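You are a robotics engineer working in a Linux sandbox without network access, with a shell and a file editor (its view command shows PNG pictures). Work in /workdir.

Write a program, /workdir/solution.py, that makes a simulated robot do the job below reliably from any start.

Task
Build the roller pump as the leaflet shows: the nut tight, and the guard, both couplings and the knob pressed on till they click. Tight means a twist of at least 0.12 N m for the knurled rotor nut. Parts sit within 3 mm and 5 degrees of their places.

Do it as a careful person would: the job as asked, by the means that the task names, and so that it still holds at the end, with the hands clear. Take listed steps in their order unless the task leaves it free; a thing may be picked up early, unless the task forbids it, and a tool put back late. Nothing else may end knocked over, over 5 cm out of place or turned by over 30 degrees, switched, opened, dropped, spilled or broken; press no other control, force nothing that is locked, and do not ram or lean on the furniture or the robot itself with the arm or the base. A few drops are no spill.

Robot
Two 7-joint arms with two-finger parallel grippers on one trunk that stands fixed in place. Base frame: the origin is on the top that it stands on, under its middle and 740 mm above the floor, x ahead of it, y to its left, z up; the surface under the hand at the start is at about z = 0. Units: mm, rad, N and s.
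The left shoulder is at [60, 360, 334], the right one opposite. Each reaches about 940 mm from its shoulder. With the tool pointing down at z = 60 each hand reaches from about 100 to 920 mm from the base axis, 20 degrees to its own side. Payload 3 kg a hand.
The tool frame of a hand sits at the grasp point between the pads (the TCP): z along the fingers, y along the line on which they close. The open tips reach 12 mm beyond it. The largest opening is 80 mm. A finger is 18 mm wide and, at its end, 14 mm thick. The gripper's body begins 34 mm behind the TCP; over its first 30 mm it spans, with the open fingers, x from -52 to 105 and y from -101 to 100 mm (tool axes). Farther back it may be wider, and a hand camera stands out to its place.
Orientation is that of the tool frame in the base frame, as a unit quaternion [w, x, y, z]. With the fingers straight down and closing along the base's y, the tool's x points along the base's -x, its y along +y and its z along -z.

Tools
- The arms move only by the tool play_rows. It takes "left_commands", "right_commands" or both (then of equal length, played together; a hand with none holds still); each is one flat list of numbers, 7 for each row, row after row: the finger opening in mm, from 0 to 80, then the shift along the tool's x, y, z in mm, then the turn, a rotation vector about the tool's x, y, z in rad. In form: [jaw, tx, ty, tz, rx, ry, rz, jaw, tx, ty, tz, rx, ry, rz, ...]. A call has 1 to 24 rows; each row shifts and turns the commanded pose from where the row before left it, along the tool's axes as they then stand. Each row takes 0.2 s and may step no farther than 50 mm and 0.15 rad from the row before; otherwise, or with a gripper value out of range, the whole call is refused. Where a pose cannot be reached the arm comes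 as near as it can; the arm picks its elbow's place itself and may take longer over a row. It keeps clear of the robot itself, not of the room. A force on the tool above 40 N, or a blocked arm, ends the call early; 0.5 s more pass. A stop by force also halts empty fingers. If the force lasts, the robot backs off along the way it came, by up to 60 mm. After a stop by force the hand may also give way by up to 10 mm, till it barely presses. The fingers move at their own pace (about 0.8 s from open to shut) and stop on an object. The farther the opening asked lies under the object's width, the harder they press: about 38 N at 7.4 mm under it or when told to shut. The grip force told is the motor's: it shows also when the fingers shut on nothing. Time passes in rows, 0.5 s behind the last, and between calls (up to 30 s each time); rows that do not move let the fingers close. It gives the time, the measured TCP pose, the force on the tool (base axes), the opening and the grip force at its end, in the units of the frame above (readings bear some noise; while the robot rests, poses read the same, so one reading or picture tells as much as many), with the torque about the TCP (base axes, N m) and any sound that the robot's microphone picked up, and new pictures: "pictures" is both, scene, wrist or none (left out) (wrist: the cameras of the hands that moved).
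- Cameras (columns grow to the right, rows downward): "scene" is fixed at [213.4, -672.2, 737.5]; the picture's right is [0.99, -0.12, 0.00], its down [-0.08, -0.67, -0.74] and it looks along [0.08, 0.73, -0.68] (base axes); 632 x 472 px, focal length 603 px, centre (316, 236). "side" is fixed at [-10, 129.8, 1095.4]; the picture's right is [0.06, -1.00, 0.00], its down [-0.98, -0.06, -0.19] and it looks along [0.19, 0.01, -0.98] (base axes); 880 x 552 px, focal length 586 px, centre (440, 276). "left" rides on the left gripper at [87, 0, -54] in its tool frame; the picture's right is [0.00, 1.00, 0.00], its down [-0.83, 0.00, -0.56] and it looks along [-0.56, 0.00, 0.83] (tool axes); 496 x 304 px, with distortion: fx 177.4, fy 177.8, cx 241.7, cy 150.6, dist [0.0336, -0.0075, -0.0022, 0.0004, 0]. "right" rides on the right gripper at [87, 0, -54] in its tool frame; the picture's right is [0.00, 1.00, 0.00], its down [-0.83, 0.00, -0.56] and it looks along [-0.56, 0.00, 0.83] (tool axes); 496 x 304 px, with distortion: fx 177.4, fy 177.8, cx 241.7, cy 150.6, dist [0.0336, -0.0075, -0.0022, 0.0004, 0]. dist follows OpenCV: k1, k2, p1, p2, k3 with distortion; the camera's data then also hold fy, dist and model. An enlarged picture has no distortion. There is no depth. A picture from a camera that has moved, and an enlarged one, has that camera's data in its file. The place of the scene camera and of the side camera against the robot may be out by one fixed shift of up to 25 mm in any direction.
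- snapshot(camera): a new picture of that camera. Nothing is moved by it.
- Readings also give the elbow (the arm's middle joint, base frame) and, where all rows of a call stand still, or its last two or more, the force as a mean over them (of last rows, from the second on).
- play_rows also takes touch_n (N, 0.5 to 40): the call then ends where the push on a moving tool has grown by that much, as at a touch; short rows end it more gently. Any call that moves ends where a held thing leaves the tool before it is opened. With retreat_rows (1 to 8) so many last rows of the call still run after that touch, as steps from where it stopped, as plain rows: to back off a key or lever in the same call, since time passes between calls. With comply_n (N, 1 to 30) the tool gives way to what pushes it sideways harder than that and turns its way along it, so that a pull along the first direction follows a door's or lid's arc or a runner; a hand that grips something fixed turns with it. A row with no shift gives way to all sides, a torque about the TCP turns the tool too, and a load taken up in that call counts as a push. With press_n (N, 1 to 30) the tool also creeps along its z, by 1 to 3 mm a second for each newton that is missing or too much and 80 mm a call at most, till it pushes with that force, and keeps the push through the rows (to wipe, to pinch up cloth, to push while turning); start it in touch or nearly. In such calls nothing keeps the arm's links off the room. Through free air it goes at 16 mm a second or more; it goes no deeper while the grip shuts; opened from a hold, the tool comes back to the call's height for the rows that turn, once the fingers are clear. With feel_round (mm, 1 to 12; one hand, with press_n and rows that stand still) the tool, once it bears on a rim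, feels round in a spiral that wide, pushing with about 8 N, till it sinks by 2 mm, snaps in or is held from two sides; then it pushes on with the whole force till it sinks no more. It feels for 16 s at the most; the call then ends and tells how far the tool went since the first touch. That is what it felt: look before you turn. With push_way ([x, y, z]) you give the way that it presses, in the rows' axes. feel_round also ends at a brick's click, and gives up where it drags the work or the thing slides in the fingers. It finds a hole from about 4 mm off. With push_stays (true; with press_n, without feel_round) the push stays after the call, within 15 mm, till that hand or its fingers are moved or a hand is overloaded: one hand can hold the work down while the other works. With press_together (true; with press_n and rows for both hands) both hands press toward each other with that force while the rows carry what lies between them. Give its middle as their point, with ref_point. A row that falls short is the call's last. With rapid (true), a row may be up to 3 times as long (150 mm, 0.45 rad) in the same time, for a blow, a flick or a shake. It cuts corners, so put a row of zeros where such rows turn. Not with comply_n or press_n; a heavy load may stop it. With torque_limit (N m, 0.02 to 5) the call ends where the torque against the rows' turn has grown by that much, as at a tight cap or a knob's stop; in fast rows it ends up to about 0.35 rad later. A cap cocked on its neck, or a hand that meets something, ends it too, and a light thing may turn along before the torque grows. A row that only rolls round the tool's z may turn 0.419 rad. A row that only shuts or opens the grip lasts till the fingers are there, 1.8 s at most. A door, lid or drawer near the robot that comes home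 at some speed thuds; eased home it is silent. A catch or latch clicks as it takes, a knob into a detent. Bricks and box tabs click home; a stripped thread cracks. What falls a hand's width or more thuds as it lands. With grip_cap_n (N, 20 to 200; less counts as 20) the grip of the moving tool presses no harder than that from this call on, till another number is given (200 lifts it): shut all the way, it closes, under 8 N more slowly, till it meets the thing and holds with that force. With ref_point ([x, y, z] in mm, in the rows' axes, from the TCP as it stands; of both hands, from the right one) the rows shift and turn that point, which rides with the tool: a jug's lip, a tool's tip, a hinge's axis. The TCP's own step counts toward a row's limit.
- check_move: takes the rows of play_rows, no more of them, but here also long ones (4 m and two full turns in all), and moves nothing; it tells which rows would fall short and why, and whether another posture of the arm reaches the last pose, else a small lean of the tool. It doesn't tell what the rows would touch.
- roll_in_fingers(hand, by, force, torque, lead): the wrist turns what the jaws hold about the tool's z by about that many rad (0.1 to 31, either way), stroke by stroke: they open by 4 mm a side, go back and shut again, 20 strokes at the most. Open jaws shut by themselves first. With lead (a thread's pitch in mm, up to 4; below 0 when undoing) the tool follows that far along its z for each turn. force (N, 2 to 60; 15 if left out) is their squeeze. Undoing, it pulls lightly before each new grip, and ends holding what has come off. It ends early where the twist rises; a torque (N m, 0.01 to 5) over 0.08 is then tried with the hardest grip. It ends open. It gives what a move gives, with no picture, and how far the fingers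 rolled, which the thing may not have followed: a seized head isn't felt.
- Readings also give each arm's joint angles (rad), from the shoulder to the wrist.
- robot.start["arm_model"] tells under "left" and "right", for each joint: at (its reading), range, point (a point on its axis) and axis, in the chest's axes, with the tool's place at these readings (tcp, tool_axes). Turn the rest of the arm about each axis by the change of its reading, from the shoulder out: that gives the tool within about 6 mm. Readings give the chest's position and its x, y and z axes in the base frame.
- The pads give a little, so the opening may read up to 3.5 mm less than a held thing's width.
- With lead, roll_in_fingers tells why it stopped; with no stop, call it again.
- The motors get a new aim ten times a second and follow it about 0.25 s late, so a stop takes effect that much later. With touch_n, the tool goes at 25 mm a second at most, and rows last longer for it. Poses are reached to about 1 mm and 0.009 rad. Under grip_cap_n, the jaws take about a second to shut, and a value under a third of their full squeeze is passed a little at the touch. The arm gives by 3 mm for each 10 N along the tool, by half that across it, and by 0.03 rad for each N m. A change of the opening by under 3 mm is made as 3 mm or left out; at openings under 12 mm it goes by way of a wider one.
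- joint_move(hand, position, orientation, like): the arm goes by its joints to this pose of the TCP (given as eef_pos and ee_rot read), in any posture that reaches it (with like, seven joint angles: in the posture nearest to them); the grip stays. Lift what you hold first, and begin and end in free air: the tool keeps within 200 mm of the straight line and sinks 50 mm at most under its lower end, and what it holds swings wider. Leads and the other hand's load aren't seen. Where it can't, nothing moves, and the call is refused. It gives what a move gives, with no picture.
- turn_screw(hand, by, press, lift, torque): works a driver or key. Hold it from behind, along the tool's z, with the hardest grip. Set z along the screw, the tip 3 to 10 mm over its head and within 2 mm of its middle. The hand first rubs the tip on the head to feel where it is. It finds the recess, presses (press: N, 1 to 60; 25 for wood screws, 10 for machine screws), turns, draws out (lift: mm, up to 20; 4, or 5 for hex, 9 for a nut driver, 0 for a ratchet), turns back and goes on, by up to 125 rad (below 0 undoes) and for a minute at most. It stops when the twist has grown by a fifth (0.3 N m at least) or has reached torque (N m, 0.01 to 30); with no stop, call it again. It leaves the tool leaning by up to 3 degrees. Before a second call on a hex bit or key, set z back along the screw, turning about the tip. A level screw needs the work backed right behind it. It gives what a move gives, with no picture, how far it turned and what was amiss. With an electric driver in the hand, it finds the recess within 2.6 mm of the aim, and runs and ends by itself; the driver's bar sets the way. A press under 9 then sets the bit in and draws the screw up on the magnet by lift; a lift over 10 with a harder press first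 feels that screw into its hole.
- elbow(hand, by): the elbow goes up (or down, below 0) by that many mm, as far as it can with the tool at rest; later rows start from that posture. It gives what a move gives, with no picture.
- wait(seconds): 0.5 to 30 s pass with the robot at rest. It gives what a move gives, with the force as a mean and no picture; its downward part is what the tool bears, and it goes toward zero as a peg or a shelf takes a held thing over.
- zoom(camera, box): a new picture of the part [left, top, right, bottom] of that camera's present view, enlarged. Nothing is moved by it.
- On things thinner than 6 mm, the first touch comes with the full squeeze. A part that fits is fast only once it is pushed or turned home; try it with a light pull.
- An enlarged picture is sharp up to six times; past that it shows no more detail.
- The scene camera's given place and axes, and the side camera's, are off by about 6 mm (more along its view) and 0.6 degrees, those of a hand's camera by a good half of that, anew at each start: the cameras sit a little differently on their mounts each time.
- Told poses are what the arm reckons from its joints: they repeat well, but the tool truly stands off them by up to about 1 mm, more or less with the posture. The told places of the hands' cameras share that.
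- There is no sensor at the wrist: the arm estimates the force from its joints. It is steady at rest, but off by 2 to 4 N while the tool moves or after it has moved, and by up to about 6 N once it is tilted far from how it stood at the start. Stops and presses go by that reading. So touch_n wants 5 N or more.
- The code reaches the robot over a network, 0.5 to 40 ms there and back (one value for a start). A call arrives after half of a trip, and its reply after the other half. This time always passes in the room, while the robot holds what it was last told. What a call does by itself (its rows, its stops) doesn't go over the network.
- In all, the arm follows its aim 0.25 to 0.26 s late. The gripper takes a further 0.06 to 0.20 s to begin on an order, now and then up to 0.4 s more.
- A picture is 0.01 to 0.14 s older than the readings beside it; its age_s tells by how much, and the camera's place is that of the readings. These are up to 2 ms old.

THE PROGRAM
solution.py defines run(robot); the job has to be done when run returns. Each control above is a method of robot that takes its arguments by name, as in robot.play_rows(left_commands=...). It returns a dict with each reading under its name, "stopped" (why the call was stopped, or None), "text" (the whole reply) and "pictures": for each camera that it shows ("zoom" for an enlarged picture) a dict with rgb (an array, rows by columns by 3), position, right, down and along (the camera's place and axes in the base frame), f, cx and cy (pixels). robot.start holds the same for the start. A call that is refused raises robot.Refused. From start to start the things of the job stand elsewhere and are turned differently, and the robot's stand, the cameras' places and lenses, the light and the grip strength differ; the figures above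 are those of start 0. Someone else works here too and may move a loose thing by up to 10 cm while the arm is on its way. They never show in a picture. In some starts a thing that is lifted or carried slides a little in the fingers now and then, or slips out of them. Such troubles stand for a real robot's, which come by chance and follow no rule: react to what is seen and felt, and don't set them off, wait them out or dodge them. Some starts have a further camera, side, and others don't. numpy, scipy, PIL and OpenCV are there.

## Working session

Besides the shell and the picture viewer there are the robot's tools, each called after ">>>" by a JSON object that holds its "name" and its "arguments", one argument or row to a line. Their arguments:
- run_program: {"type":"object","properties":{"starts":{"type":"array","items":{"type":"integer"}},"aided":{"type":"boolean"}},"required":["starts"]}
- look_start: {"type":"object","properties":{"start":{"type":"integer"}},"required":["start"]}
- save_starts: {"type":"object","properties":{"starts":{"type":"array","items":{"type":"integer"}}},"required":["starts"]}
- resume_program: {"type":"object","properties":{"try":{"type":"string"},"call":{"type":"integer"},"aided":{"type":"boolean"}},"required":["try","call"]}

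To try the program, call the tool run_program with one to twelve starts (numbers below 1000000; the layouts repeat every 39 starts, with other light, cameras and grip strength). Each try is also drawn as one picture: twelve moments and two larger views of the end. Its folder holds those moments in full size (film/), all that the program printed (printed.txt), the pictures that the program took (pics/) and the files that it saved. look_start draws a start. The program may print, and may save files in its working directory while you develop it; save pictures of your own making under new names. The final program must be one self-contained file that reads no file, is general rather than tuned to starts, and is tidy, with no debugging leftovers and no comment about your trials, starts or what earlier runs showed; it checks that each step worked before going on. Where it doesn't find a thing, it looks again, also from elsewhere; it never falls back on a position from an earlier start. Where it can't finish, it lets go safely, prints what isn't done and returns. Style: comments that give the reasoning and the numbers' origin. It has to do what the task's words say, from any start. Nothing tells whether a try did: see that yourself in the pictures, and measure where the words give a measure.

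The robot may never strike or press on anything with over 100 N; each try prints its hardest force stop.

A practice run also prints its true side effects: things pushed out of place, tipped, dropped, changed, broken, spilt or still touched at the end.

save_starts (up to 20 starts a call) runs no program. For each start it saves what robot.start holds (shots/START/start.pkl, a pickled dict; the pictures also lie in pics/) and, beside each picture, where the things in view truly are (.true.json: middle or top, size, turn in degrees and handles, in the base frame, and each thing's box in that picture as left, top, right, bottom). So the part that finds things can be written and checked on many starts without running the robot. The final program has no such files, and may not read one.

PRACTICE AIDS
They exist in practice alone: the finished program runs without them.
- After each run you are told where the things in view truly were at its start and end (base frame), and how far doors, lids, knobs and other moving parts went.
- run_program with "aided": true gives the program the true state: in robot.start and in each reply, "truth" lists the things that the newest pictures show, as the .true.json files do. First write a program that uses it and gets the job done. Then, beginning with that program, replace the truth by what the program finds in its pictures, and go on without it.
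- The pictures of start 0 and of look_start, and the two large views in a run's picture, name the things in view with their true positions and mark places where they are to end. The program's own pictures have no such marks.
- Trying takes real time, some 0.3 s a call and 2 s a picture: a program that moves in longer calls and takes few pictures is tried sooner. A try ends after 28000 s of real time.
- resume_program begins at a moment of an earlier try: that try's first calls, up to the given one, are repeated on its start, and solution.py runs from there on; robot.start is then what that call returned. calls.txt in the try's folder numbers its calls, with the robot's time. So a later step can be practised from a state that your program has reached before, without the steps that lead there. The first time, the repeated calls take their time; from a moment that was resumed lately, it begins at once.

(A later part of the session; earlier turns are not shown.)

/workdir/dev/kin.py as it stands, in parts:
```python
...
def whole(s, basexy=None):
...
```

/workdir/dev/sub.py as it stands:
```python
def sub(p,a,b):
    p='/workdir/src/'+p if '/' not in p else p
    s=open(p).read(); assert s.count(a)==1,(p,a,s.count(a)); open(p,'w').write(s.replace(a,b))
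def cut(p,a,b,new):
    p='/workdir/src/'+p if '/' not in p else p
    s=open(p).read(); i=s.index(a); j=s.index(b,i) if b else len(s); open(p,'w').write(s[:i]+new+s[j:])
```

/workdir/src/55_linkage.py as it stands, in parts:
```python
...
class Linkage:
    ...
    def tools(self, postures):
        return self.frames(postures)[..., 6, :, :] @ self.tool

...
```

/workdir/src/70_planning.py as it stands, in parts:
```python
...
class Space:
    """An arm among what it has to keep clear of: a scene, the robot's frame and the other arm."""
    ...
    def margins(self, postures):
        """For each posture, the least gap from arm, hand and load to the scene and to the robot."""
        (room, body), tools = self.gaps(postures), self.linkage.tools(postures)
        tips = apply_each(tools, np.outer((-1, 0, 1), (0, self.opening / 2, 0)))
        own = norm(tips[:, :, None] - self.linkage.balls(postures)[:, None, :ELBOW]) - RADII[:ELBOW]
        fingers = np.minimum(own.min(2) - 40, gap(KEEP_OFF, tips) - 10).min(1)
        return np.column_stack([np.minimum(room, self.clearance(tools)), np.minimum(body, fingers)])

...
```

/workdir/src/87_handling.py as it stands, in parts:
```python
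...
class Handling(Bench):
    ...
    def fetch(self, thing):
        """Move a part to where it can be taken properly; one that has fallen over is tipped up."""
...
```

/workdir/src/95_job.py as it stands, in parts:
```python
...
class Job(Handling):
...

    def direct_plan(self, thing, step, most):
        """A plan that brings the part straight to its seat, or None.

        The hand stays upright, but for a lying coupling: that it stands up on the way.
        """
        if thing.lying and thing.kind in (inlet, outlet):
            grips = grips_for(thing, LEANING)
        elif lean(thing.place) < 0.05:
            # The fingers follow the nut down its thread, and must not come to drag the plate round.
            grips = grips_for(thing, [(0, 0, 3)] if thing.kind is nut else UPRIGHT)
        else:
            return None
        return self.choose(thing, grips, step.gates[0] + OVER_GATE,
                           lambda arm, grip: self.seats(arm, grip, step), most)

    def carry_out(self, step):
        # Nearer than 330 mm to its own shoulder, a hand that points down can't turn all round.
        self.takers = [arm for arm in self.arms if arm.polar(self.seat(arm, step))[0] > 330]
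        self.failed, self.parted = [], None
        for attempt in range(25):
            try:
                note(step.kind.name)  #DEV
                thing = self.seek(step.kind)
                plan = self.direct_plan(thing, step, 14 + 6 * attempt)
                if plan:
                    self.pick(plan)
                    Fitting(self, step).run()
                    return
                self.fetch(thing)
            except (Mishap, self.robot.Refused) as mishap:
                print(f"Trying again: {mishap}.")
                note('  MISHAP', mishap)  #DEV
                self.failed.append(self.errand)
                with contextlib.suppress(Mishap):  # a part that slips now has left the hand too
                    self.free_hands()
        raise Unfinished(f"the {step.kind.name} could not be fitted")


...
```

```bash
cd /workdir && ls runs/046_start25 | grep -v '^v[0-9]' | head -30; cat dev/build.py; cat dev/dump.py
```

```text
calls.txt
film
film.png
log.txt
pics
printed.txt
solution.py
state00.pkl
state01.pkl
state02.pkl
state03.pkl
state04.pkl
state05.pkl
state06.pkl
state07.pkl
state08.pkl
state09.pkl
trace.txt
"""build.py final | build.py dev [extra files...] -> solution.py"""
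import sys, glob, re
mode=sys.argv[1]; out=''
for f in sorted(glob.glob('/workdir/src/*.py')):
    for line in open(f):
        if '#DEV' in line:
            code,repl=line.split('#DEV',1); ind=re.match(r' *',code).group()
            if mode=='final' or repl.strip():
                if repl.strip(): out+=ind+repl.strip()+'\n'
                continue
        out+=line
if mode!='final':
    for f in ['/workdir/dev/dump.py']+sys.argv[2:]: out+='\n'+open(f).read()
open('/workdir/solution.py','w').write(out.rstrip('\n')+'\n')
import symtable, builtins, ast
top=symtable.symtable(out,'solution.py','exec'); known={s.get_name() for s in top.get_symbols() if s.is_assigned() or s.is_imported() or s.is_namespace()}|set(dir(builtins))
used=set()
def walk(t):
    for s in t.get_symbols():
        if s.is_referenced() and (t is top or s.is_global()):
            used.add(s.get_name())
            if s.get_name() not in known: print('UNDEFINED',s.get_name(),'in',t.get_name())
    for c in t.get_children(): walk(c)
walk(top)
tree=ast.parse(out); attrs={n.attr for n in ast.walk(tree) if isinstance(n,ast.Attribute) and isinstance(n.ctx,ast.Load)}
defs={n.name for n in ast.walk(tree) if isinstance(n,ast.FunctionDef)}|{n.attr for n in ast.walk(tree) if isinstance(n,ast.Attribute) and isinstance(n.ctx,ast.Store)}|{n.target.id for n in ast.walk(tree) if isinstance(n,ast.AnnAssign)}
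for n in ast.walk(tree):
    if isinstance(n,ast.Attribute) and isinstance(n.value,ast.Name) and n.value.id in('self','arm','bench','view','kind','thing') and n.attr not in defs: print('NO ATTRIBUTE',n.value.id,n.attr,n.lineno)
if mode=='final':
    print('unused:',sorted((known-set(dir(builtins))-used-{'run'})|{d for d in defs if d not in attrs and d not in used and not d.startswith('__') and d!='run'}))
    print('long lines:',[i+1 for i,l in enumerate(out.split('\n')) if len(l)>100], 'lines',out.count('\n'))
import pickle, time, os, sys
np.set_printoptions(precision=2, suppress=True, linewidth=200)
_DUMPS = [0]; TAG = ['']; _T0 = time.time(); STATE = {}
def DUMP(arm, view, picture, **extra):
    _DUMPS[0] += 1
    pickle.dump(dict(picture=picture, tool=view.tool, mount=arm.camera.mount, told=arm.camera.told, side=arm.side, width=arm.width, tag=TAG[0], joints=arm.joints, **STATE, **extra), open(f'v{_DUMPS[0]:03d}.pkl', 'wb'))
    view.number = _DUMPS[0]
def note(*args):
    args = [f'{a:.2f}' if isinstance(a, float) else a for a in args]
    with open('log.txt', 'a') as f: print(f'[{time.time() - _T0:.0f}s v{_DUMPS[0]}]', *args, file=f)
def SHORT(text):
    return ' | '.join(l.strip() for l in text.split('\n') if l.strip() and not l.startswith(('left_', 'right_', 'chest', 'clock')))[:420]
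import re as _re
def SHORT(text):
    text = _re.sub(r"(left|right) joints allow a turn[^\n]*", '', text)
    text = _re.sub(r"stops so far[^\n]*", '', text)
    text = _re.sub(r"; the commanded pose [^\n]*", '', text).replace('the force on the tool changed by as much as was asked', 'touch').replace('stopped in row', 'stop')
    return ' | '.join(l.strip() for l in text.split('\n') if l.strip() and not l.startswith(('left_', 'right_', 'chest', 'clock')))[:300]
class Proxy:
    def __init__(self, robot):
        self._robot, self.calls, self.start, self.Refused = robot, 0, robot.start, robot.Refused
    def __getattr__(self, name):
        def call(**kw):
            self.calls += 1
            reply = getattr(self._robot, name)(**kw)
            text = SHORT(reply['text'])
            if name not in ('zoom', 'check_move', 'snapshot') and text:
                side = kw.get('hand') or ('left' if 'left_commands' in kw else 'right')
                note(f'    #{self.calls}', name, reply.get(side + '_eef_pos'), text)
            if name not in ('zoom', 'check_move', 'snapshot'):
                side = kw.get('hand') or ('left' if 'left_commands' in kw else 'right')
                rows = np.reshape(kw.get(side + '_commands', [0] * 7), (-1, 7))
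                with open('trace.txt', 'a') as f: print(self.calls, name[:4], side[0], len(rows), rows[:, 1:4].sum(0), reply[side + '_eef_pos'], 'F', reply.get(side + '_mean force', reply[side + '_force']), 'w', reply[side + '_gripper_width'], rows[-1, 0].round(1), 'q', np.round(reply[side + '_joint angles'], 2), text[:90], file=f)
            if name == 'check_move' and STATE.get('why') and 'fall short' in text: note('    check', text)
            return reply
        return call
def CHECKPOINT(job, k):
    things = lambda ts: [(t.kind.name, t.place, t.score) for t in ts]
    state = dict(calls=job.robot.calls, k=k, fixed=[p for _, p in job.fixed[1:]], base=[job.base[a] for a in job.arms], loose=things(job.loose), built=things(job.built), bare=job.bare, busy=job.busy and job.busy.side,
                 arms=[dict(mount=a.camera.mount, told=a.camera.told, aim=a.aim, jaw=a.jaw) for a in job.arms], start=job.robot.start and {
                     **{n: v for n, v in job.robot.start.items() if n != 'pictures'}, 'pictures': {s: {**job.robot.start['pictures'][s], 'rgb': np.zeros((304, 496, 0))} for s in ('left', 'right')}})
    pickle.dump(state, open(f'state{k:02d}.pkl', 'wb'))
def RESTORE(robot, blob):
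    import base64
    state = pickle.loads(base64.b64decode(blob)); proxy = Proxy(robot); proxy.start = state['start']; proxy.calls = state['calls']
    job = Job(proxy); kinds = {k.name: k for k in [base, *PARTS]}
    reply = proxy.wait(seconds=0.5)
    job.fixed = [wall(state['fixed'])] + [(LEAFLET, p) for p in state['fixed']]
    job.loose, job.built = ([Thing(kinds[n], p, s) for n, p, s in state[key]] for key in ('loose', 'built'))
    for arm, b, a in zip(job.arms, state['base'], state['arms']):
        job.base[arm] = b; arm.note(reply); arm.camera.mount, arm.camera.told, arm.aim, arm.jaw = a['mount'], a['told'], a['aim'], a['jaw']
    job.errand = job.arms[0], job.arms[0].aim; job.bare = state.get('bare'); job.busy = next((a for a in job.arms if a.side == state.get('busy')), None)
    return job, state['k']
```

```bash
cd /workdir && export OMP_NUM_THREADS=1 && (nohup python3 dev/kin.py 25 16 0 1 2 3 4 5 6 7 9 10 11 12 13 14 15 17 18 19 20 21 22 23 24 26 27 28 29 30 31 32 33 34 35 36 37 38 8 > /tmp/kin_all.txt 2>&1 &) ; sleep 240; cat /tmp/kin_all.txt
```

```text
25 78s sw18: rol(391,-466)>(370,-10) r t0.30; pla(213,122)>(260,60) l t0.55; gua(219,-437)>(220,-10) r t0.85; kno(345,-468)>(380,-40) r t0.30; NOSWING inl; inl(429,-165)>(427,-71) l t-0.45
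16 31s sw18: rol c5+6; rol(106,38)>(420,-330) r t0.30; out c5+7; out(167,-288)>(224,-190) l t-0.45; inl c13+2; inl(189,-55)>(214,-201) l t-0.45R
0 45s sw20: rol c8+5; rol(91,52)>(390,-110) r t-0.25; pla(193,341)>(420,340) l t1.00; out(307,-73)>(398,-100) l t-0.25; inl(142,175)>(375,-128) r t0.00; inl c7+8
1 29s sw16: out c9+4; inl(388,-19)>(404,62) l t0.00; inl(400,48)>(439,54) l t0.85
2 28s sw18: kno(327,-468)>(380,60) r t0.30; inl(204,-273)>(391,67) l t0.00R; inl(379,59)>(420,64) l t0.85
3 29s sw17: rot(114,7)>(410,-250) r t-0.45; pla(200,285)>(220,190) r t-0.45; gua(247,-422)>(400,-480) r t0.70; inl(344,18)>(449,101) l t0.70R; inl c7+6
4 27s sw12: rol c10+4; rol(146,272)>(420,370) l t1.00; out(122,-20)>(220,-203) l t-0.25R; inl(456,-23)>(463,192) l t0.00R
5 31s sw15: rol(97,21)>(300,120) r t0.85; kno(465,-372)>(440,10) r t0.00; out c15+5; out(176,-360)>(299,97) r t1.00R; inl(401,-207)>(428,30) r t0.00; inl(419,41)>(411,76) r t0.85
6 13s sw17: rot(225,383)>(180,210) r t-0.25; inl c9+3
7 47s sw15: inl(459,96)>(390,173) l t0.00; inl c7+6; NOSWING inl; MISHAP no carry; inl(390,158)>(384,211) l t0.55; inl c10+3
9 43s sw17: gua(175,-456)>(310,90) r t0.85; kno(303,-531)>(400,50) r t0.30; out c9+8; out(181,-268)>(358,83) l t-0.10; inl(362,-328)>(439,6) r t0.85
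```

```bash
cd /workdir && export OMP_NUM_THREADS=1 && python3 dev/build.py dev && timeout 300 python3 dev/mock.py 0 2>&1 | tail -5
```

```text
Stopped, since the pump's base was not found. Not fitted: rotor, roller, roller, roller, roller, plate, nut, cassette, guard, knob, outlet coupling, inlet coupling.
mock ok 15
```

>>> {"name": "run_program", "arguments": {
  "starts": [55,64]
}}

```text
start 55: the program ran to its end; ended at 1136 s after 729 calls; force stops 0; side effects: none; picture: runs/047_start55/film.png
truly, at the start (base frame, mm): pump rotor middle [264.0, 394.0, 16.0], turned 133.0 degrees; nylon roller middle [106.0, 38.0, 9.0], turned -85.0 degrees; nylon roller middle [325.0, 90.0, 9.0], turned 162.0 degrees; nylon roller middle [192.0, 215.0, 9.0], turned -86.0 degrees; nylon roller middle [350.0, 161.0, 9.0], turned 156.0 degrees; rotor plate middle [453.0, 324.0, 4.0], turned -96.0 degrees; hose cassette middle [396.0, -148.0, 25.0], turned -91.0 degrees; knurled rotor nut middle [388.0, 237.0, 7.0], turned -168.0 degrees; rotor guard middle [272.0, -163.0, 12.0], turned -10.0 degrees; inlet coupling middle [191.0, -56.0, 9.0], turned -29.0 degrees; outlet coupling middle [169.0, -287.0, 9.0], turned 28.0 degrees; speed knob middle [302.0, -56.0, 9.0], turned -109.0 degrees; pump leaflet middle [569.0, 50.0, 133.0], turned -90.0 degrees; thumb nut middle [310.0, 555.0, 9.0], turned 90.0 degrees; reading knob middle [385.0, 640.0, 9.0], turned 90.0 degrees; thumb nut middle [310.0, 620.0, 9.0], turned 90.0 degrees
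truly, at the end (base frame, mm): pump rotor middle [225.0, 72.0, 64.0], turned -1.0 degrees; nylon roller middle [242.0, 55.0, 65.0], turned 30.0 degrees; nylon roller middle [209.0, 89.0, 65.0], turned -62.0 degrees; nylon roller middle [208.0, 55.0, 65.0], turned 44.0 degrees; nylon roller middle [242.0, 89.0, 65.0], turned -61.0 degrees; rotor plate middle [225.0, 72.0, 78.0], turned -90.0 degrees; hose cassette middle [225.0, 59.0, 71.0], turned -90.0 degrees; knurled rotor nut middle [225.0, 72.0, 90.0], turned -138.0 degrees; rotor guard middle [225.0, 72.0, 93.0], turned 20.0 degrees; inlet coupling middle [209.0, 11.0, 102.0], turned -134.0 degrees; outlet coupling middle [241.0, 10.0, 103.0], turned -16.0 degrees; speed knob middle [189.0, -22.0, 57.0], turned -19.0 degrees; filtered sample flask middle [240.0, -705.0, 9.0], turned -95.0 degrees; main board middle [225.0, 675.0, 25.0], turned -90.0 degrees; pond sample flask middle [140.0, -705.0, 9.0], turned -86.0 degrees; white sample box inner wall middle [190.0, -832.0, 2.0], turned to -0.0 degrees (shut 90.0, open 0.0)
truly, parts that move: white sample box inner wall turns from 90 (shut) to 0 (open) degrees: -0 at the start, -0 to -0 on the way, -0 at the end
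Trying again: the roller slipped out of the fingers.
Trying again: the outlet coupling could not be reached.
Trying again: the outlet coupling could not be reached.
Trying again: the outlet coupling could not be reached.
Trying again: the outlet coupling could not be reached.
Trying again: the outlet coupling could not be reached.
Trying again: the outlet coupling could not be reached.

start 64: the program ran to its end; ended at 1280 s after 792 calls; force stops 0; side effects: none; picture: runs/047_start64/film.png
truly, at the start (base frame, mm): pump rotor middle [155.0, -88.0, 16.0], turned 6.0 degrees; nylon roller middle [391.0, -466.0, 9.0], turned -97.0 degrees; nylon roller middle [377.0, -97.0, 9.0], turned -128.0 degrees; nylon roller middle [266.0, 34.0, 9.0], turned 173.0 degrees; nylon roller middle [298.0, -46.0, 9.0], turned 137.0 degrees; rotor plate middle [213.0, 122.0, 4.0], turned 124.0 degrees; hose cassette middle [416.0, -252.0, 25.0], turned -5.0 degrees; knurled rotor nut middle [434.0, -65.0, 7.0], turned 79.0 degrees; rotor guard middle [219.0, -437.0, 12.0], turned -168.0 degrees; inlet coupling middle [431.0, -163.0, 9.0], turned 51.0 degrees; outlet coupling middle [132.0, -469.0, 9.0], turned 79.0 degrees; speed knob middle [345.0, -468.0, 9.0], turned -53.0 degrees; pump leaflet middle [609.0, -223.0, 133.0], turned -94.0 degrees
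truly, at the end (base frame, mm): pump rotor middle [275.0, -228.0, 64.0], turned 1.0 degrees; nylon roller middle [291.0, -211.0, 65.0], turned -83.0 degrees; nylon roller middle [292.0, -244.0, 65.0], turned 127.0 degrees; nylon roller middle [258.0, -245.0, 65.0], turned 142.0 degrees; nylon roller middle [258.0, -211.0, 65.0], turned -147.0 degrees; rotor plate middle [275.0, -228.0, 78.0], turned 91.0 degrees; hose cassette middle [275.0, -242.0, 71.0], turned -90.0 degrees; knurled rotor nut middle [275.0, -228.0, 90.0], turned 49.0 degrees; rotor guard middle [275.0, -229.0, 93.0], turned -63.0 degrees; inlet coupling middle [259.0, -290.0, 101.0], turned -135.0 degrees; outlet coupling middle [290.0, -290.0, 102.0], turned -58.0 degrees; speed knob middle [239.0, -322.0, 57.0], turned -83.0 degrees; measuring vial middle [275.0, 805.0, 31.0], turned -90.0 degrees; optics block middle [286.0, 720.0, 10.0], turned -90.0 degrees; light hood middle [440.0, 750.0, 17.0], turned -90.0 degrees
```

```bash
cd /workdir && grep -n "heard\|MISHAP\|check\|leant\|hardest" runs/047_start55/log.txt | cut -c1-220 | tail -40; cat /tmp/kin_all.txt | tail -n +12
```

```text
50:[195s v38]   check [ 0.06  0.22 -0.33] 0.85 True
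82:[322s v55]   check [ 0.15 -0.16  0.49] 0.90 True
97:[374s v60]   check [ 0.3  -0.19 -0.36] 0.68 True
114:[434s v65]   check [-0.06  0.28  1.16] 0.79 True
124:[451s v67]   MISHAP the roller slipped out of the fingers
145:[573s v82]   check [-0.25 -0.08  0.16] 0.66 True
165:[642s v88]   check [ 0.03 -0.55 -0.48] 0.88 True
189:[873s v93]   check [-0.18 -0.14  1.03] 0.74 True
206:[920s v99]   check [-0.07 -0.08  0.96] 0.76 True
223:[976s v103]     #462 play_rows [224.6, 72.1, 102.7] heard: snap
225:[983s v104]   check [ 0.1  -0.38  1.53] 0.73 True
250:[1023s v108]     #498 play_rows [188.9, -20.9, 63.0] heard: snap
252:[1027s v109]   check [ 0.02 -0.2  -0.26] 0.85 True
259:[1042s v109]   MISHAP the outlet coupling could not be reached
264:[1051s v109]   MISHAP the outlet coupling could not be reached
269:[1060s v109]   MISHAP the outlet coupling could not be reached
274:[1067s v109]   MISHAP the outlet coupling could not be reached
279:[1076s v109]   MISHAP the outlet coupling could not be reached
284:[1083s v109]   MISHAP the outlet coupling could not be reached
318:[1181s v125]     #631 play_rows [247.5, 7.5, 101.5] heard: snap
320:[1185s v126]   check [ 0.   -0.3   0.41] 0.45 True
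356:[1294s v142]     #713 play_rows [205.0, 3.7, 102.7] heard: snap
358:[1300s v143]   check [-0.05 -0.1   0.3 ] 0.57 True
10 71s sw23: rol c11+4; rol(153,242)>(370,-100) r t-0.45; pla(189,416)>(370,-130) l t1.00; nut(399,380)>(350,-130) r t0.55; gua c6+8; out(323,90)>(311,-117) l t-0.25R; inl(315,-40)>(352,-97) l t0.85
11 23s sw15: kno c4+9; inl c10+4
12 38s sw15: gua(303,-470)>(390,-510) r t0.55
13 20s sw11: 
14 40s sw17: rol(85,48)>(220,190) r t-0.45; kno(303,-431)>(400,150) l t0.55; inl(255,-221)>(459,81) l t-0.25; inl c7+6
15 72s sw22: pla(152,240)>(370,130) r t0.85; out c12+8; out(108,-0)>(360,137) l t0.10R; inl(235,-198)>(360,163) l t0.00R; inl c10+3; NOSWING inl; MISHAP no carry; inl(360,148)>(403,110) r t-0.00; inl c8+7
17 46s sw16: out(400,-140)>(424,-318) r t0.55; inl(320,-177)>(393,-180) r t0.30
18 24s sw13: inl c10+4
19 61s sw19: rol(26,207)>(410,460) l t0.85; pla(192,282)>(420,-350) r t0.85; inl(405,88)>(389,171) l t0.00R; inl c7+7; SHORT 69.42213058676455; SHORT 80.13858796967139; SHORT 82.87458446047413
20 78s sw15: rol(348,477)>(400,-50) l t0.30; pla c16+4; pla(191,371)>(380,-60) r t-0.45R; nut(425,413)>(400,-50) l t0.00; gua c6+7; inl c9+8; inl(191,248)>(347,-68) r t0.00R
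21 26s sw15: rol(153,266)>(420,410) l t1.00; nut(220,376)>(410,450) l t0.85
22 15s sw11: 
23 46s sw19: rol c7+5; gua(210,-314)>(400,-480) r t0.85; out c14+0; out(248,-149)>(370,183) l t-0.25R; inl c7+6; NOSWING inl; MISHAP no carry; inl(455,146)>(429,193) l t0.55; inl c11+4
24 20s sw18: nut(194,330)>(220,190) r t-0.45; inl c9+4
26 16s sw16: rol(212,348)>(220,200) r t-0.45; inl c10+4
27 14s sw17: rot c7+6; inl(326,-104)>(421,203) l t-0.25R; inl c11+5
28 23s sw15: kno c4+9; inl(208,89)>(213,201) r t0.30; inl c10+4
29 38s sw19: nut c4+8; kno(267,-427)>(440,10) r t0.70; inl(297,15)>(320,98) r t0.00R; inl(309,89)>(349,94) r t-0.45
30 18s sw14: rol(185,311)>(420,320) l t1.00; inl(328,-225)>(420,-346) r t-0.45
31 22s sw13: rol(153,238)>(190,210) r t-0.45; inl(445,119)>(442,245) l t-0.45; inl c6+7
32 31s sw19: out(344,49)>(393,161) l t-0.25R; inl(470,-181)>(450,102) l t0.00R; inl c7+7
33 35s sw9: rol(196,344)>(410,450) l t1.00; rol(302,418)>(410,450) l t0.55; out(257,-113)>(231,-199) l t0.00R; inl(515,-277)>(244,-190) l t0.85
34 53s sw17: rol c6+7; out(354,-73)>(409,141) l t0.70; inl(262,-277)>(388,213) l t0.00; inl c7+6; NOSWING inl; MISHAP no carry; inl(390,198)>(392,250) l t0.55; inl c10+3
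35 22s sw24: rol c6+7; out(206,-154)>(425,-432) r t0.85; inl(250,-248)>(420,-324) r t0.85
36 14s sw16: 
37 15s sw11: inl(350,-402)>(423,-398) r t-0.45
38 13s sw15: rot(93,-37)>(220,190) r t-0.45; rol c5+6; inl c10+4
8 46s sw21: rol c5+9; FAIL nut [ 11. 256.]; MISHAP the nut is where no hand can get at it; gua(202,-531)>(350,180) r t0.70; kno(40,-229)>(350,140) l t-0.45; inl(319,-388)>(346,49) r t0.55; inl(339,62)>(330,96) r t0.85
```

View /workdir/runs/047_start55/film.png

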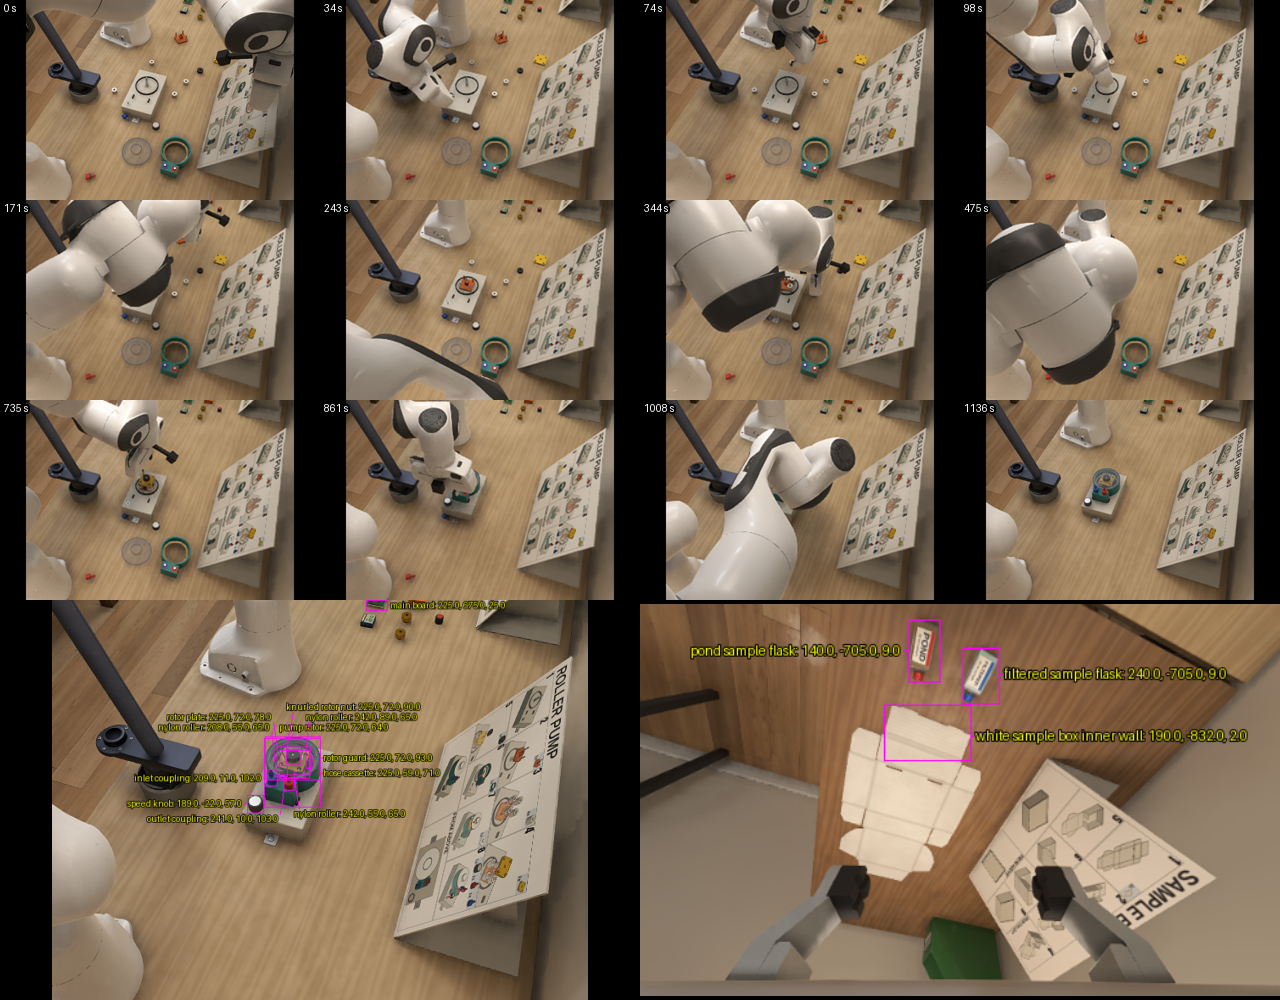

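```bash
cd /workdir && sed -n 253,322p runs/047_start55/log.txt | cut -c1-260
```

```text
[1027s v109] outlet coupling
[1027s v109]   plan left 7.75 13.41 [ 168.84 -285.27    8.3 ] [240.28  10.76  86.55] 17 0.45 1.12
[1028s v109]    swing right 0.00 0.00 2
[1036s v109]    go left [ 185.44 -276.27   91.64] 5.65 ('swing', array([ 0.93,  0.66,  0.4 ,  1.89,  0.37,  0.58, -1.7 ]))
[1036s v109]    swing left 92.52 128.36 2
[1039s v109]    hop off [-0.08  0.01  0.08 -0.01 -0.02  0.    0.01]
[1042s v109]   MISHAP the outlet coupling could not be reached
[1044s v109] outlet coupling
[1044s v109]   plan left 11.75 17.41 [ 168.84 -285.27    8.3 ] [240.28  10.76  86.55] 17 0.45 1.12
[1047s v109]    go left [ 185.44 -276.27   91.64] 5.65 ('swing', array([ 0.93,  0.66,  0.4 ,  1.89,  0.37,  0.58, -1.7 ]))
[1047s v109]    swing left 68.68 128.36 1
[1051s v109]   MISHAP the outlet coupling could not be reached
[1052s v109] outlet coupling
[1053s v109]   plan left 15.75 21.41 [ 168.84 -285.27    8.3 ] [240.28  10.76  86.55] 17 0.45 1.12
[1055s v109]    go left [ 185.44 -276.27   91.64] 5.65 ('swing', array([ 0.93,  0.66,  0.4 ,  1.89,  0.37,  0.58, -1.7 ]))
[1055s v109]    swing left 69.56 128.36 1
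[1060s v109]   MISHAP the outlet coupling could not be reached
[1061s v109] outlet coupling
[1061s v109]   plan left 19.75 25.41 [ 168.84 -285.27    8.3 ] [240.28  10.76  86.55] 17 0.45 1.12
[1064s v109]    go left [ 185.44 -276.27   91.64] 5.65 ('swing', array([ 0.93,  0.66,  0.4 ,  1.89,  0.37,  0.58, -1.7 ]))
[1064s v109]    swing left 68.76 128.36 1
[1067s v109]   MISHAP the outlet coupling could not be reached
[1069s v109] outlet coupling
[1069s v109]   plan left 23.75 29.41 [ 168.84 -285.27    8.3 ] [240.28  10.76  86.55] 17 0.45 1.12
[1072s v109]    go left [ 185.44 -276.27   91.64] 5.65 ('swing', array([ 0.93,  0.66,  0.4 ,  1.89,  0.37,  0.58, -1.7 ]))
[1072s v109]    swing left 68.71 128.36 1
[1076s v109]   MISHAP the outlet coupling could not be reached
[1077s v109] outlet coupling
[1077s v109]   plan left 27.75 33.41 [ 168.84 -285.27    8.3 ] [240.28  10.76  86.55] 17 0.45 1.12
[1079s v109]    go left [ 185.44 -276.27   91.64] 5.65 ('swing', array([ 0.93,  0.66,  0.4 ,  1.89,  0.37,  0.58, -1.7 ]))
[1079s v109]    swing left 68.96 128.36 1
[1083s v109]   MISHAP the outlet coupling could not be reached
[1084s v109] outlet coupling
[1084s v109]   plan none 3
[1084s v109]   plan none 3
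[1087s v109]   plan right 8.49 12.14 [ 168.84 -285.27    8.3 ] [ 419.66 -302.71    8.69] 17 3.00 1.00
[1087s v109]    swing left 69.22 0.00 5
[1096s v109]    go right [ 202.6  -266.98   78.77] 3.23 rows
[1102s v110]   hover [ 0.32 -1.51  0.  ] 0.69
[1107s v110]     #577 play_rows [169.4, -286.0, 19.3] stop 3 (right hand): touch
[1107s v111]   down [-0.2   0.12 -0.46] [0.71, 0.68] [-0.16  0.57  0.05]
[1108s v111]   gripped 15.90 [-0.53  0.65  0.78  2.77 -0.59  1.09  0.51]
[1110s v111]    go right [ 420.07 -287.47   80.15] 0.42 rows
[1122s v111] outlet coupling
[1122s v111]    swing right 149.33 0.00 2
[1128s v111]    go left [410. 230. 420.] 0.02 rows
[1133s v116]    swing left 0.00 0.00 2
[1137s v116]    go right [ 410. -230.  420.] 0.02 rows
[1144s v121] loose out422,-287L:0.58 inl191,-55L:0.51
[1144s v121]   plan right 5.02 6.04 [ 421.92 -287.17    8.3 ] [240.54  10.94  86.76] 17 0.85 0.72
[1145s v121]    go right [ 423.7  -253.16   80.78] 0.40 rows
[1149s v122]   hover [ 0.2  -1.23  0.  ] 0.72
[1152s v123]   down [0.05 0.17 0.83] [0.71, 0.76] [ 0.14 -0.16 -0.32]
[1153s v123]   gripped 15.90 [-0.21  0.62  0.64  2.4  -1.2   1.26 -0.08]
[1156s v123]    go right [246.92   7.27 128.  ] 0.62 rows
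[1163s v124]   measure 26.60 held [-0.04 -0.13 -0.04] -0.03 0.72
[1163s v124]   host [-0.06  0.17  0.16] 0.01 0.01 0.30
[1167s v125]   measure 14.60 held [-0.06 -0.08 -0.02] -0.02 0.69
[1167s v125]   host [-0.02  0.05  0.22] 0.01 0.02 0.60
[1171s v125]   passed 8.40 [-0.56 -0.18  5.13] [2.  0.3 5.7]
[1172s v125]     push 106.40 104.08 [ 2.03 -0.45  8.3 ]
[1174s v125]     push 106.30 103.08 [ 1.88 -0.64  9.45]
[1176s v125]     push 105.20 102.08 [ 2.05 -0.85 11.19]
[1177s v125]     push 104.70 101.08 [ 1.87 -1.64 13.71]
[1179s v125]     push 104.10 100.08 [ 1.25 -1.47 16.15]
[1181s v125]     #631 play_rows [247.5, 7.5, 101.5] heard: snap
[1181s v125]     push 101.50 99.08 [ 1.46  0.04 11.2 ]
[1185s v126]   check [ 0.   -0.3   0.41] 0.45 True
[1185s v126] inlet coupling
[1185s v126]   plan none 0
```

```bash
cd /workdir && grep -n "heard\|MISHAP\|check\|leant\|hardest\|refused\|plan" runs/047_start64/log.txt | cut -c1-200 | tail -50
```

```text
27:[111s v22]   plan left 5.23 5.37 [154.11 -87.49  16.35] [ 275.15 -228.     47.99] 13.80 0.00 0.00
44:[159s v28]   check [-0.35  0.1  -0.58] 0.82 True
46:[163s v28]   plan none 72
47:[163s v28]   plan none 0
48:[169s v28]   plan right 4.15 4.27 [ 391.24 -465.28    9.  ] [370.   -10.     0.46] 20 0.30 0.30
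61:[249s v40]   plan left 3.99 3.99 [369.62  -9.08   9.  ] [ 292.22 -211.07   56.  ] 20 0.00 0.00
76:[298s v45]   check [-0.01  0.26  0.94] 0.84 True
78:[299s v45]   plan left 3.04 3.04 [296.8  -44.94   9.  ] [ 257.68 -211.48   56.  ] 20 0.00 0.00
93:[351s v50]   check [-0.07  0.29  0.65] 0.84 True
95:[352s v50]   plan left 3.97 3.97 [265.33  35.36   9.  ] [ 258.75 -245.57   55.99] 20 0.00 0.00
108:[394s v55]   check [0.18 0.08 0.95] 0.69 True
110:[394s v55]   plan left 3.12 3.12 [376.27 -96.31   9.  ] [ 293.41 -243.64   55.99] 20 0.00 0.00
124:[440s v60]   check [0.27 0.12 0.7 ] 0.84 True
126:[441s v60]   plan none 24
127:[441s v60]   plan none 0
128:[455s v60]   plan left 2.25 2.30 [211.9  123.61   4.  ] [300.    50.     0.49] 48 0.55 0.55
140:[527s v72]   plan left 3.27 3.27 [298.48  50.37   4.  ] [ 275.15 -228.     74.59] 48 0.00 0.00
157:[602s v78]   check [-0.05  0.01 -0.1 ] 0.89 True
159:[603s v78]   plan left 3.51 3.51 [433.47 -66.31   7.  ] [ 275.15 -228.01   82.59] 24 1.50 0.00
179:[828s v83]   check [-0.31 -0.    0.21] 0.65 True
181:[828s v83]   plan left 2.69 3.25 [ 402.86 -250.07   24.4 ] [ 275.15 -228.     46.49] 52 0.00 0.00
196:[878s v89]   check [ 0.01  0.02 -0.3 ] 0.85 True
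198:[878s v89]   plan none 21
199:[879s v89]   plan none 0
200:[882s v89]   plan right 5.71 6.07 [ 218.61 -436.64   11.7 ] [190.   -30.     0.46] 36 0.85 0.85
213:[961s v101]   plan left 4.69 4.69 [188.95 -31.71  11.7 ] [ 275.15 -228.01   80.99] 36 0.00 0.00
236:[1024s v105]     #484 play_rows [275.2, -229.1, 102.2] heard: snap
238:[1030s v106]   check [-0.58  0.56  0.93] 0.82 True
240:[1030s v106]   plan none 0
241:[1030s v106]   plan none 0
242:[1040s v106]   plan right 3.99 4.96 [ 345.14 -467.6     8.75] [380.   -40.     0.46] 26 0.30 0.30
256:[1121s v118]   plan left 4.06 5.49 [377.8  -40.74   8.75] [ 238.77 -321.85   48.46] 26 0.00 0.00
283:[1179s v122]     #572 play_rows [239.1, -322.1, 62.9] heard: snap
285:[1182s v123]   check [-0.42 -0.19 -0.29] 0.89 True
287:[1182s v123]   plan none 0
288:[1182s v123]   plan none 0
289:[1184s v123]   plan right 9.01 11.89 [ 131.11 -469.76    8.3 ] [222.42   2.48   8.76] 17 3.00 1.00
302:[1255s v135]   plan right 6.45 8.30 [219.07 -13.27   8.3 ] [ 290.82 -289.02   86.84] 17 0.25 1.32
320:[1291s v139]     #656 play_rows [295.1, -293.0, 100.4] heard: snap
322:[1296s v140]   check [ 0.05 -0.08  1.23] 0.74 True
324:[1296s v140]   plan none 0
325:[1296s v140]   plan none 0
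326:[1300s v140]   plan right 2.12 2.12 [ 429.5  -165.56    8.3 ] [394.53 -51.88   8.76] 17 0.00 0.00
339:[1347s v152]   plan none 0
340:[1347s v152]   plan right 2.49 3.42 [390.16 -35.33   8.3 ] [321.2  -13.44   2.67] 17 0.85 0.43
353:[1400s v164]   plan left 4.86 4.86 [320.34 -14.48  14.5 ] [ 259.4  -289.15   86.87] 17 0.00 0.00
378:[1459s v168]     #777 play_rows [259.2, -290.5, 102.5] heard: snap
380:[1465s v169]   check [ 0.48 -0.23  1.66] 0.62 True
```

```bash
cd /workdir && awk '$1>=500 && $1<=520' runs/047_start55/trace.txt | cut -c1-200; sed -n '500,522p' runs/047_start55/calls.txt | cut -c1-300; cat dev/resume.py
```

```text
500 play l 1 [0. 0. 0.] [188.8, -20.9, 62.9] F [-1.42, -0.93, 2.02] w 29.7 30.0 q [ 0.64  0.26  0.5   2.68 -0.48  0.28  0.02] 
501 play l 3 [  0.3   0.  -35. ] [189.2, -20.4, 97.7] F [-1.1, 1.1, 0.2] w 29.7 30.0 q [ 0.53  0.12  0.67  2.71 -0.23  0.35 -0.16] 
502 play l 4 [  0.  -0. -30.] [189.5, -20.6, 127.3] F [-0.17, 1.67, -0.22] w 55.5 56.0 q [ 0.5  -0.    0.75  2.72  0.    0.44 -0.32] 
504 play r 1 [0. 0. 0.] [215.8, -760.2, 403.2] F [-0.58, 1.12, 1.05] w 79.8 80.0 q [-1.19 -0.4  -0.01  2.3   0.    1.25  0.  ] 
505 join r 1 [0 0 0] [-64.7, -770.8, 402.9] F [0.8, 0.1, -0.2] w 79.8 0 q [-1.8  -0.4  -0.05  2.3  -0.02  1.25  0.02] 
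506 join r 1 [0 0 0] [-291.0, -607.3, 403.0] F [-0.2, 1.5, 1.0] w 79.8 0 q [-2.45 -0.4  -0.07  2.3  -0.03  1.25  0.02] 
507 play r 2 [0. 0. 0.] [-290.9, -607.4, 402.9] F [-0.31, 0.99, 0.58] w 79.8 80.0 q [-2.45 -0.4  -0.07  2.3  -0.03  1.25  0.03] 
513 play l 5 [  0.79   0.   -92.52] [188.9, -21.0, 220.0] F [0.2, -0.6, -1.5] w 28.5 29.0 q [ 0.6  -0.32  0.67  2.67  0.28  0.76 -0.53] 
514 join l 1 [0 0 0] [174.9, -162.0, 246.5] F [0.7, 2.1, 0.3] w 28.5 0 q [ 0.66  0.06  0.64  2.27  0.32  0.78 -1.07] 
515 join l 1 [0 0 0] [185.7, -275.9, 220.0] F [-0.3, 0.1, 1.3] w 28.5 0 q [ 0.91  0.42  0.42  1.89  0.38  0.8  -1.61] 
516 play l 8 [ 55.83   0.   115.58] [185.4, -276.3, 91.6] F [0.1, 1.3, 0.9] w 28.5 29.0 q [ 0.92  0.66  0.42  1.89  0.35  0.57 -1.68] 
518 play l 6 [-26.1   -0.   -54.03] [185.8, -275.7, 151.0] F [-1.5, -1.1, -1.0] w 28.5 29.0 q [ 0.92  0.54  0.41  1.91  0.38  0.67 -1.66] 
500 857.1 s play_rows
501 858.2 s play_rows
502 859.6 s play_rows
503 859.6 s zoom
504 860.7 s play_rows
505 862.5 s joint_move
506 864.4 s joint_move
507 865.3 s play_rows
508 865.5 s check_move
509 865.5 s check_move
510 865.6 s check_move
511 865.7 s check_move
512 865.8 s check_move
513 867.5 s play_rows
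514 868.9 s joint_move
515 870.4 s joint_move
516 872.5 s play_rows
517 872.6 s check_move
518 874.3 s play_rows
519 874.6 s check_move
520 874.7 s check_move
521 874.8 s check_move
522 874.8 s check_move
"""resume.py RUN STEP [extra run file]: build solution.py to go on from that step; prints the call number."""
import sys, pickle, base64, subprocess
run, k = sys.argv[1], int(sys.argv[2])
blob = open(f'/workdir/runs/{run}/state{k:02d}.pkl', 'rb').read()
open('/tmp/_resume.py', 'w').write(f'BLOB = {base64.b64encode(blob)!r}\n' + '''
def run(robot):
    job, k = RESTORE(robot, BLOB)
    try:
        for j in range(k, len(STEPS)):
            CHECKPOINT(job, j)
            job.carry_out(STEPS[j])
    except Unfinished as reason:
        print(reason)
    job.use(None)
''')
subprocess.run(['python3', '/workdir/dev/build.py', 'dev', '/tmp/_resume.py', *sys.argv[3:]])
print('try', run, 'call', pickle.loads(blob)['calls'])
```

```bash
cd /workdir && export OMP_NUM_THREADS=1 && cat > /tmp/t16.py <<'EOF'
import sys; sys.argv=['x']
exec(open('/workdir/dev/kin.py').read().split("if __name__")[0])
_h=Space.hops
def hops(self,start,end):
    r=_h(self,start,end)
    if r is None:
        print('NOHOPS',self.arm.side,start,end,self.margins(np.array([start,end])),self.linkage.tools(start)[:3,3],self.linkage.tools(end)[:3,3], 'other',[a.joints for a in JOB.arms if a is not self.arm])
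        L=np.linspace(start,end,12); print(self.margins(L).T)
        raise SystemExit
    return r
Space.hops=hops
_m=make
def make(*a):
    global JOB; JOB=_m(*a); return JOB
for s in (7,23):
    try: whole(s)
    except SystemExit: pass
EOF
python3 /tmp/t16.py
```

```text
(no output)
```

```bash
cd /workdir && export OMP_NUM_THREADS=1 && cat > /tmp/t16.py <<'EOF'
import sys; sys.argv=['x']
exec(open('/workdir/dev/kin.py').read().split("if __name__")[0])
_h=Space.hops; _mg=Space.margins; N=[0]
def margins(self,p): N[0]+=1; return _mg(self,p)
Space.margins=margins
def hops(self,start,end):
    N[0]=0; r=_h(self,start,end)
    if r is None or N[0]>60:
        print('HOPS',r and len(r),N[0],self.arm.side,start,end,self.margins(np.array([start,end])).ravel(),self.linkage.tools(start)[:3,3],self.linkage.tools(end)[:3,3], 'other',[a.joints for a in JOB.arms if a is not self.arm], len(self.load))
        L=np.linspace(start,end,12); print(self.margins(L).T.round())
    return r
Space.hops=hops
_m=make
def make(*a):
    global JOB; JOB=_m(*a); return JOB
for s in (7,23,34): print(whole(s))
EOF
python3 /tmp/t16.py
```

```text
7 41s sw15: inl(459,96)>(390,173) l t0.00; inl c7+6; NOSWING inl; MISHAP no carry; inl(390,158)>(384,211) l t0.55; inl c10+3
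23 46s sw19: rol c7+5; gua(210,-314)>(400,-480) r t0.85; out c14+0; out(248,-149)>(370,183) l t-0.25R; inl c7+6; NOSWING inl; MISHAP no carry; inl(455,146)>(429,193) l t0.55; inl c11+4
34 51s sw17: rol c6+7; out(354,-73)>(409,141) l t0.70; inl(262,-277)>(388,213) l t0.00; inl c7+6; NOSWING inl; MISHAP no carry; inl(390,198)>(392,250) l t0.55; inl c10+3
```

```bash
cd /workdir && export OMP_NUM_THREADS=1 && sed -i "s/len(self.load))/len(self.load), file=sys.stderr)/; s/T.round())/T.round(), file=sys.stderr)/; s/(7,23,34)/(7,23)/" /tmp/t16.py && python3 /tmp/t16.py 2>&1 | cut -c1-400
```

```text
HOPS None 1001 left [ 1.07 -0.11 -0.34  2.49 -0.48  1.19 -0.57] [ 2.81  1.55 -1.47  2.19  0.61  1.16  1.42] [139.31 195.24  67.44   5.34] [389.98 158.66 220.  ] [252.54 -93.22 193.39] other [array([-1.2 , -0.4 ,  0.  ,  2.3 ,  0.  ,  1.25,  0.  ])] 84
[[139. 114.  67.  22. -15. -25. -25. -25. -24. -10.  27.  67.]
 [195. 205. 195. 153. 105.  55.  14.   2. -39. -65. -50.   5.]]
HOPS None 1001 left [-0.19  0.21  0.8   2.14 -0.34  1.4  -0.2 ] [ 2.81  1.55 -1.49  2.19  0.59  1.17  1.41] [ 91.83 197.44  80.26   4.06] [454.3  146.62 220.  ] [252.54 -93.22 206.7 ] other [array([-1.2 , -0.4 , -0.  ,  2.3 ,  0.  ,  1.25, -0.  ])] 84
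[[  92.   82.   27.  -20.  -33.  -88. -119. -117.  -83.  -33.  -21.   80.]
 [ 197.  189.  181.  174.  167.  148.   78.    7.  -31.  -44.  -59.    4.]]
HOPS 5 66 right [ 0.23  0.62  0.88  1.74 -0.55  1.04 -0.32] [ 1.74  0.21 -0.13  2.96 -1.79  1.55  0.03] [132.33 173.94  31.69  21.35] [429.99 180.18 220.  ] [254.57 -90.52 152.37] other [array([-1.2 , -0.4 , -0.  ,  2.3 ,  0.  ,  1.25, -0.  ])] 84
[[132. 112.  75.  50.  19.  -7. -12. -11.   0.  10.  20.  32.]
 [174. 140.  70.  30.  39.  68.  46.  -1. -42. -27.  16.  21.]]
7 42s sw15: inl(459,96)>(390,173) l t0.00; inl c7+6; NOSWING inl; MISHAP no carry; inl(390,158)>(384,211) l t0.55; inl c10+3
23 46s sw19: rol c7+5; gua(210,-314)>(400,-480) r t0.85; out c14+0; out(248,-149)>(370,183) l t-0.25R; inl c7+6; NOSWING inl; MISHAP no carry; inl(455,146)>(429,193) l t0.55; inl c11+4
```

```bash
cd /workdir && export OMP_NUM_THREADS=1 && cat > /tmp/e1.py <<'EOF'
exec(open('dev/sub.py').read())
sub('95_job.py', '''        for attempt in range(25):
''', '''        most = 14  # a plan that is harder than this is only taken once moving the part was no help
        for _ in range(25):
''')
sub('95_job.py', "step, 14 + 6 * attempt)", "step, most)")
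sub('95_job.py', '''                self.fetch(thing)
''', '''                most += 6
                self.fetch(thing)
''')
EOF
python3 /tmp/e1.py && python3 dev/build.py dev && timeout 300 python3 dev/mock.py 0 2>&1 | tail -1
```

```text
mock ok 15
```

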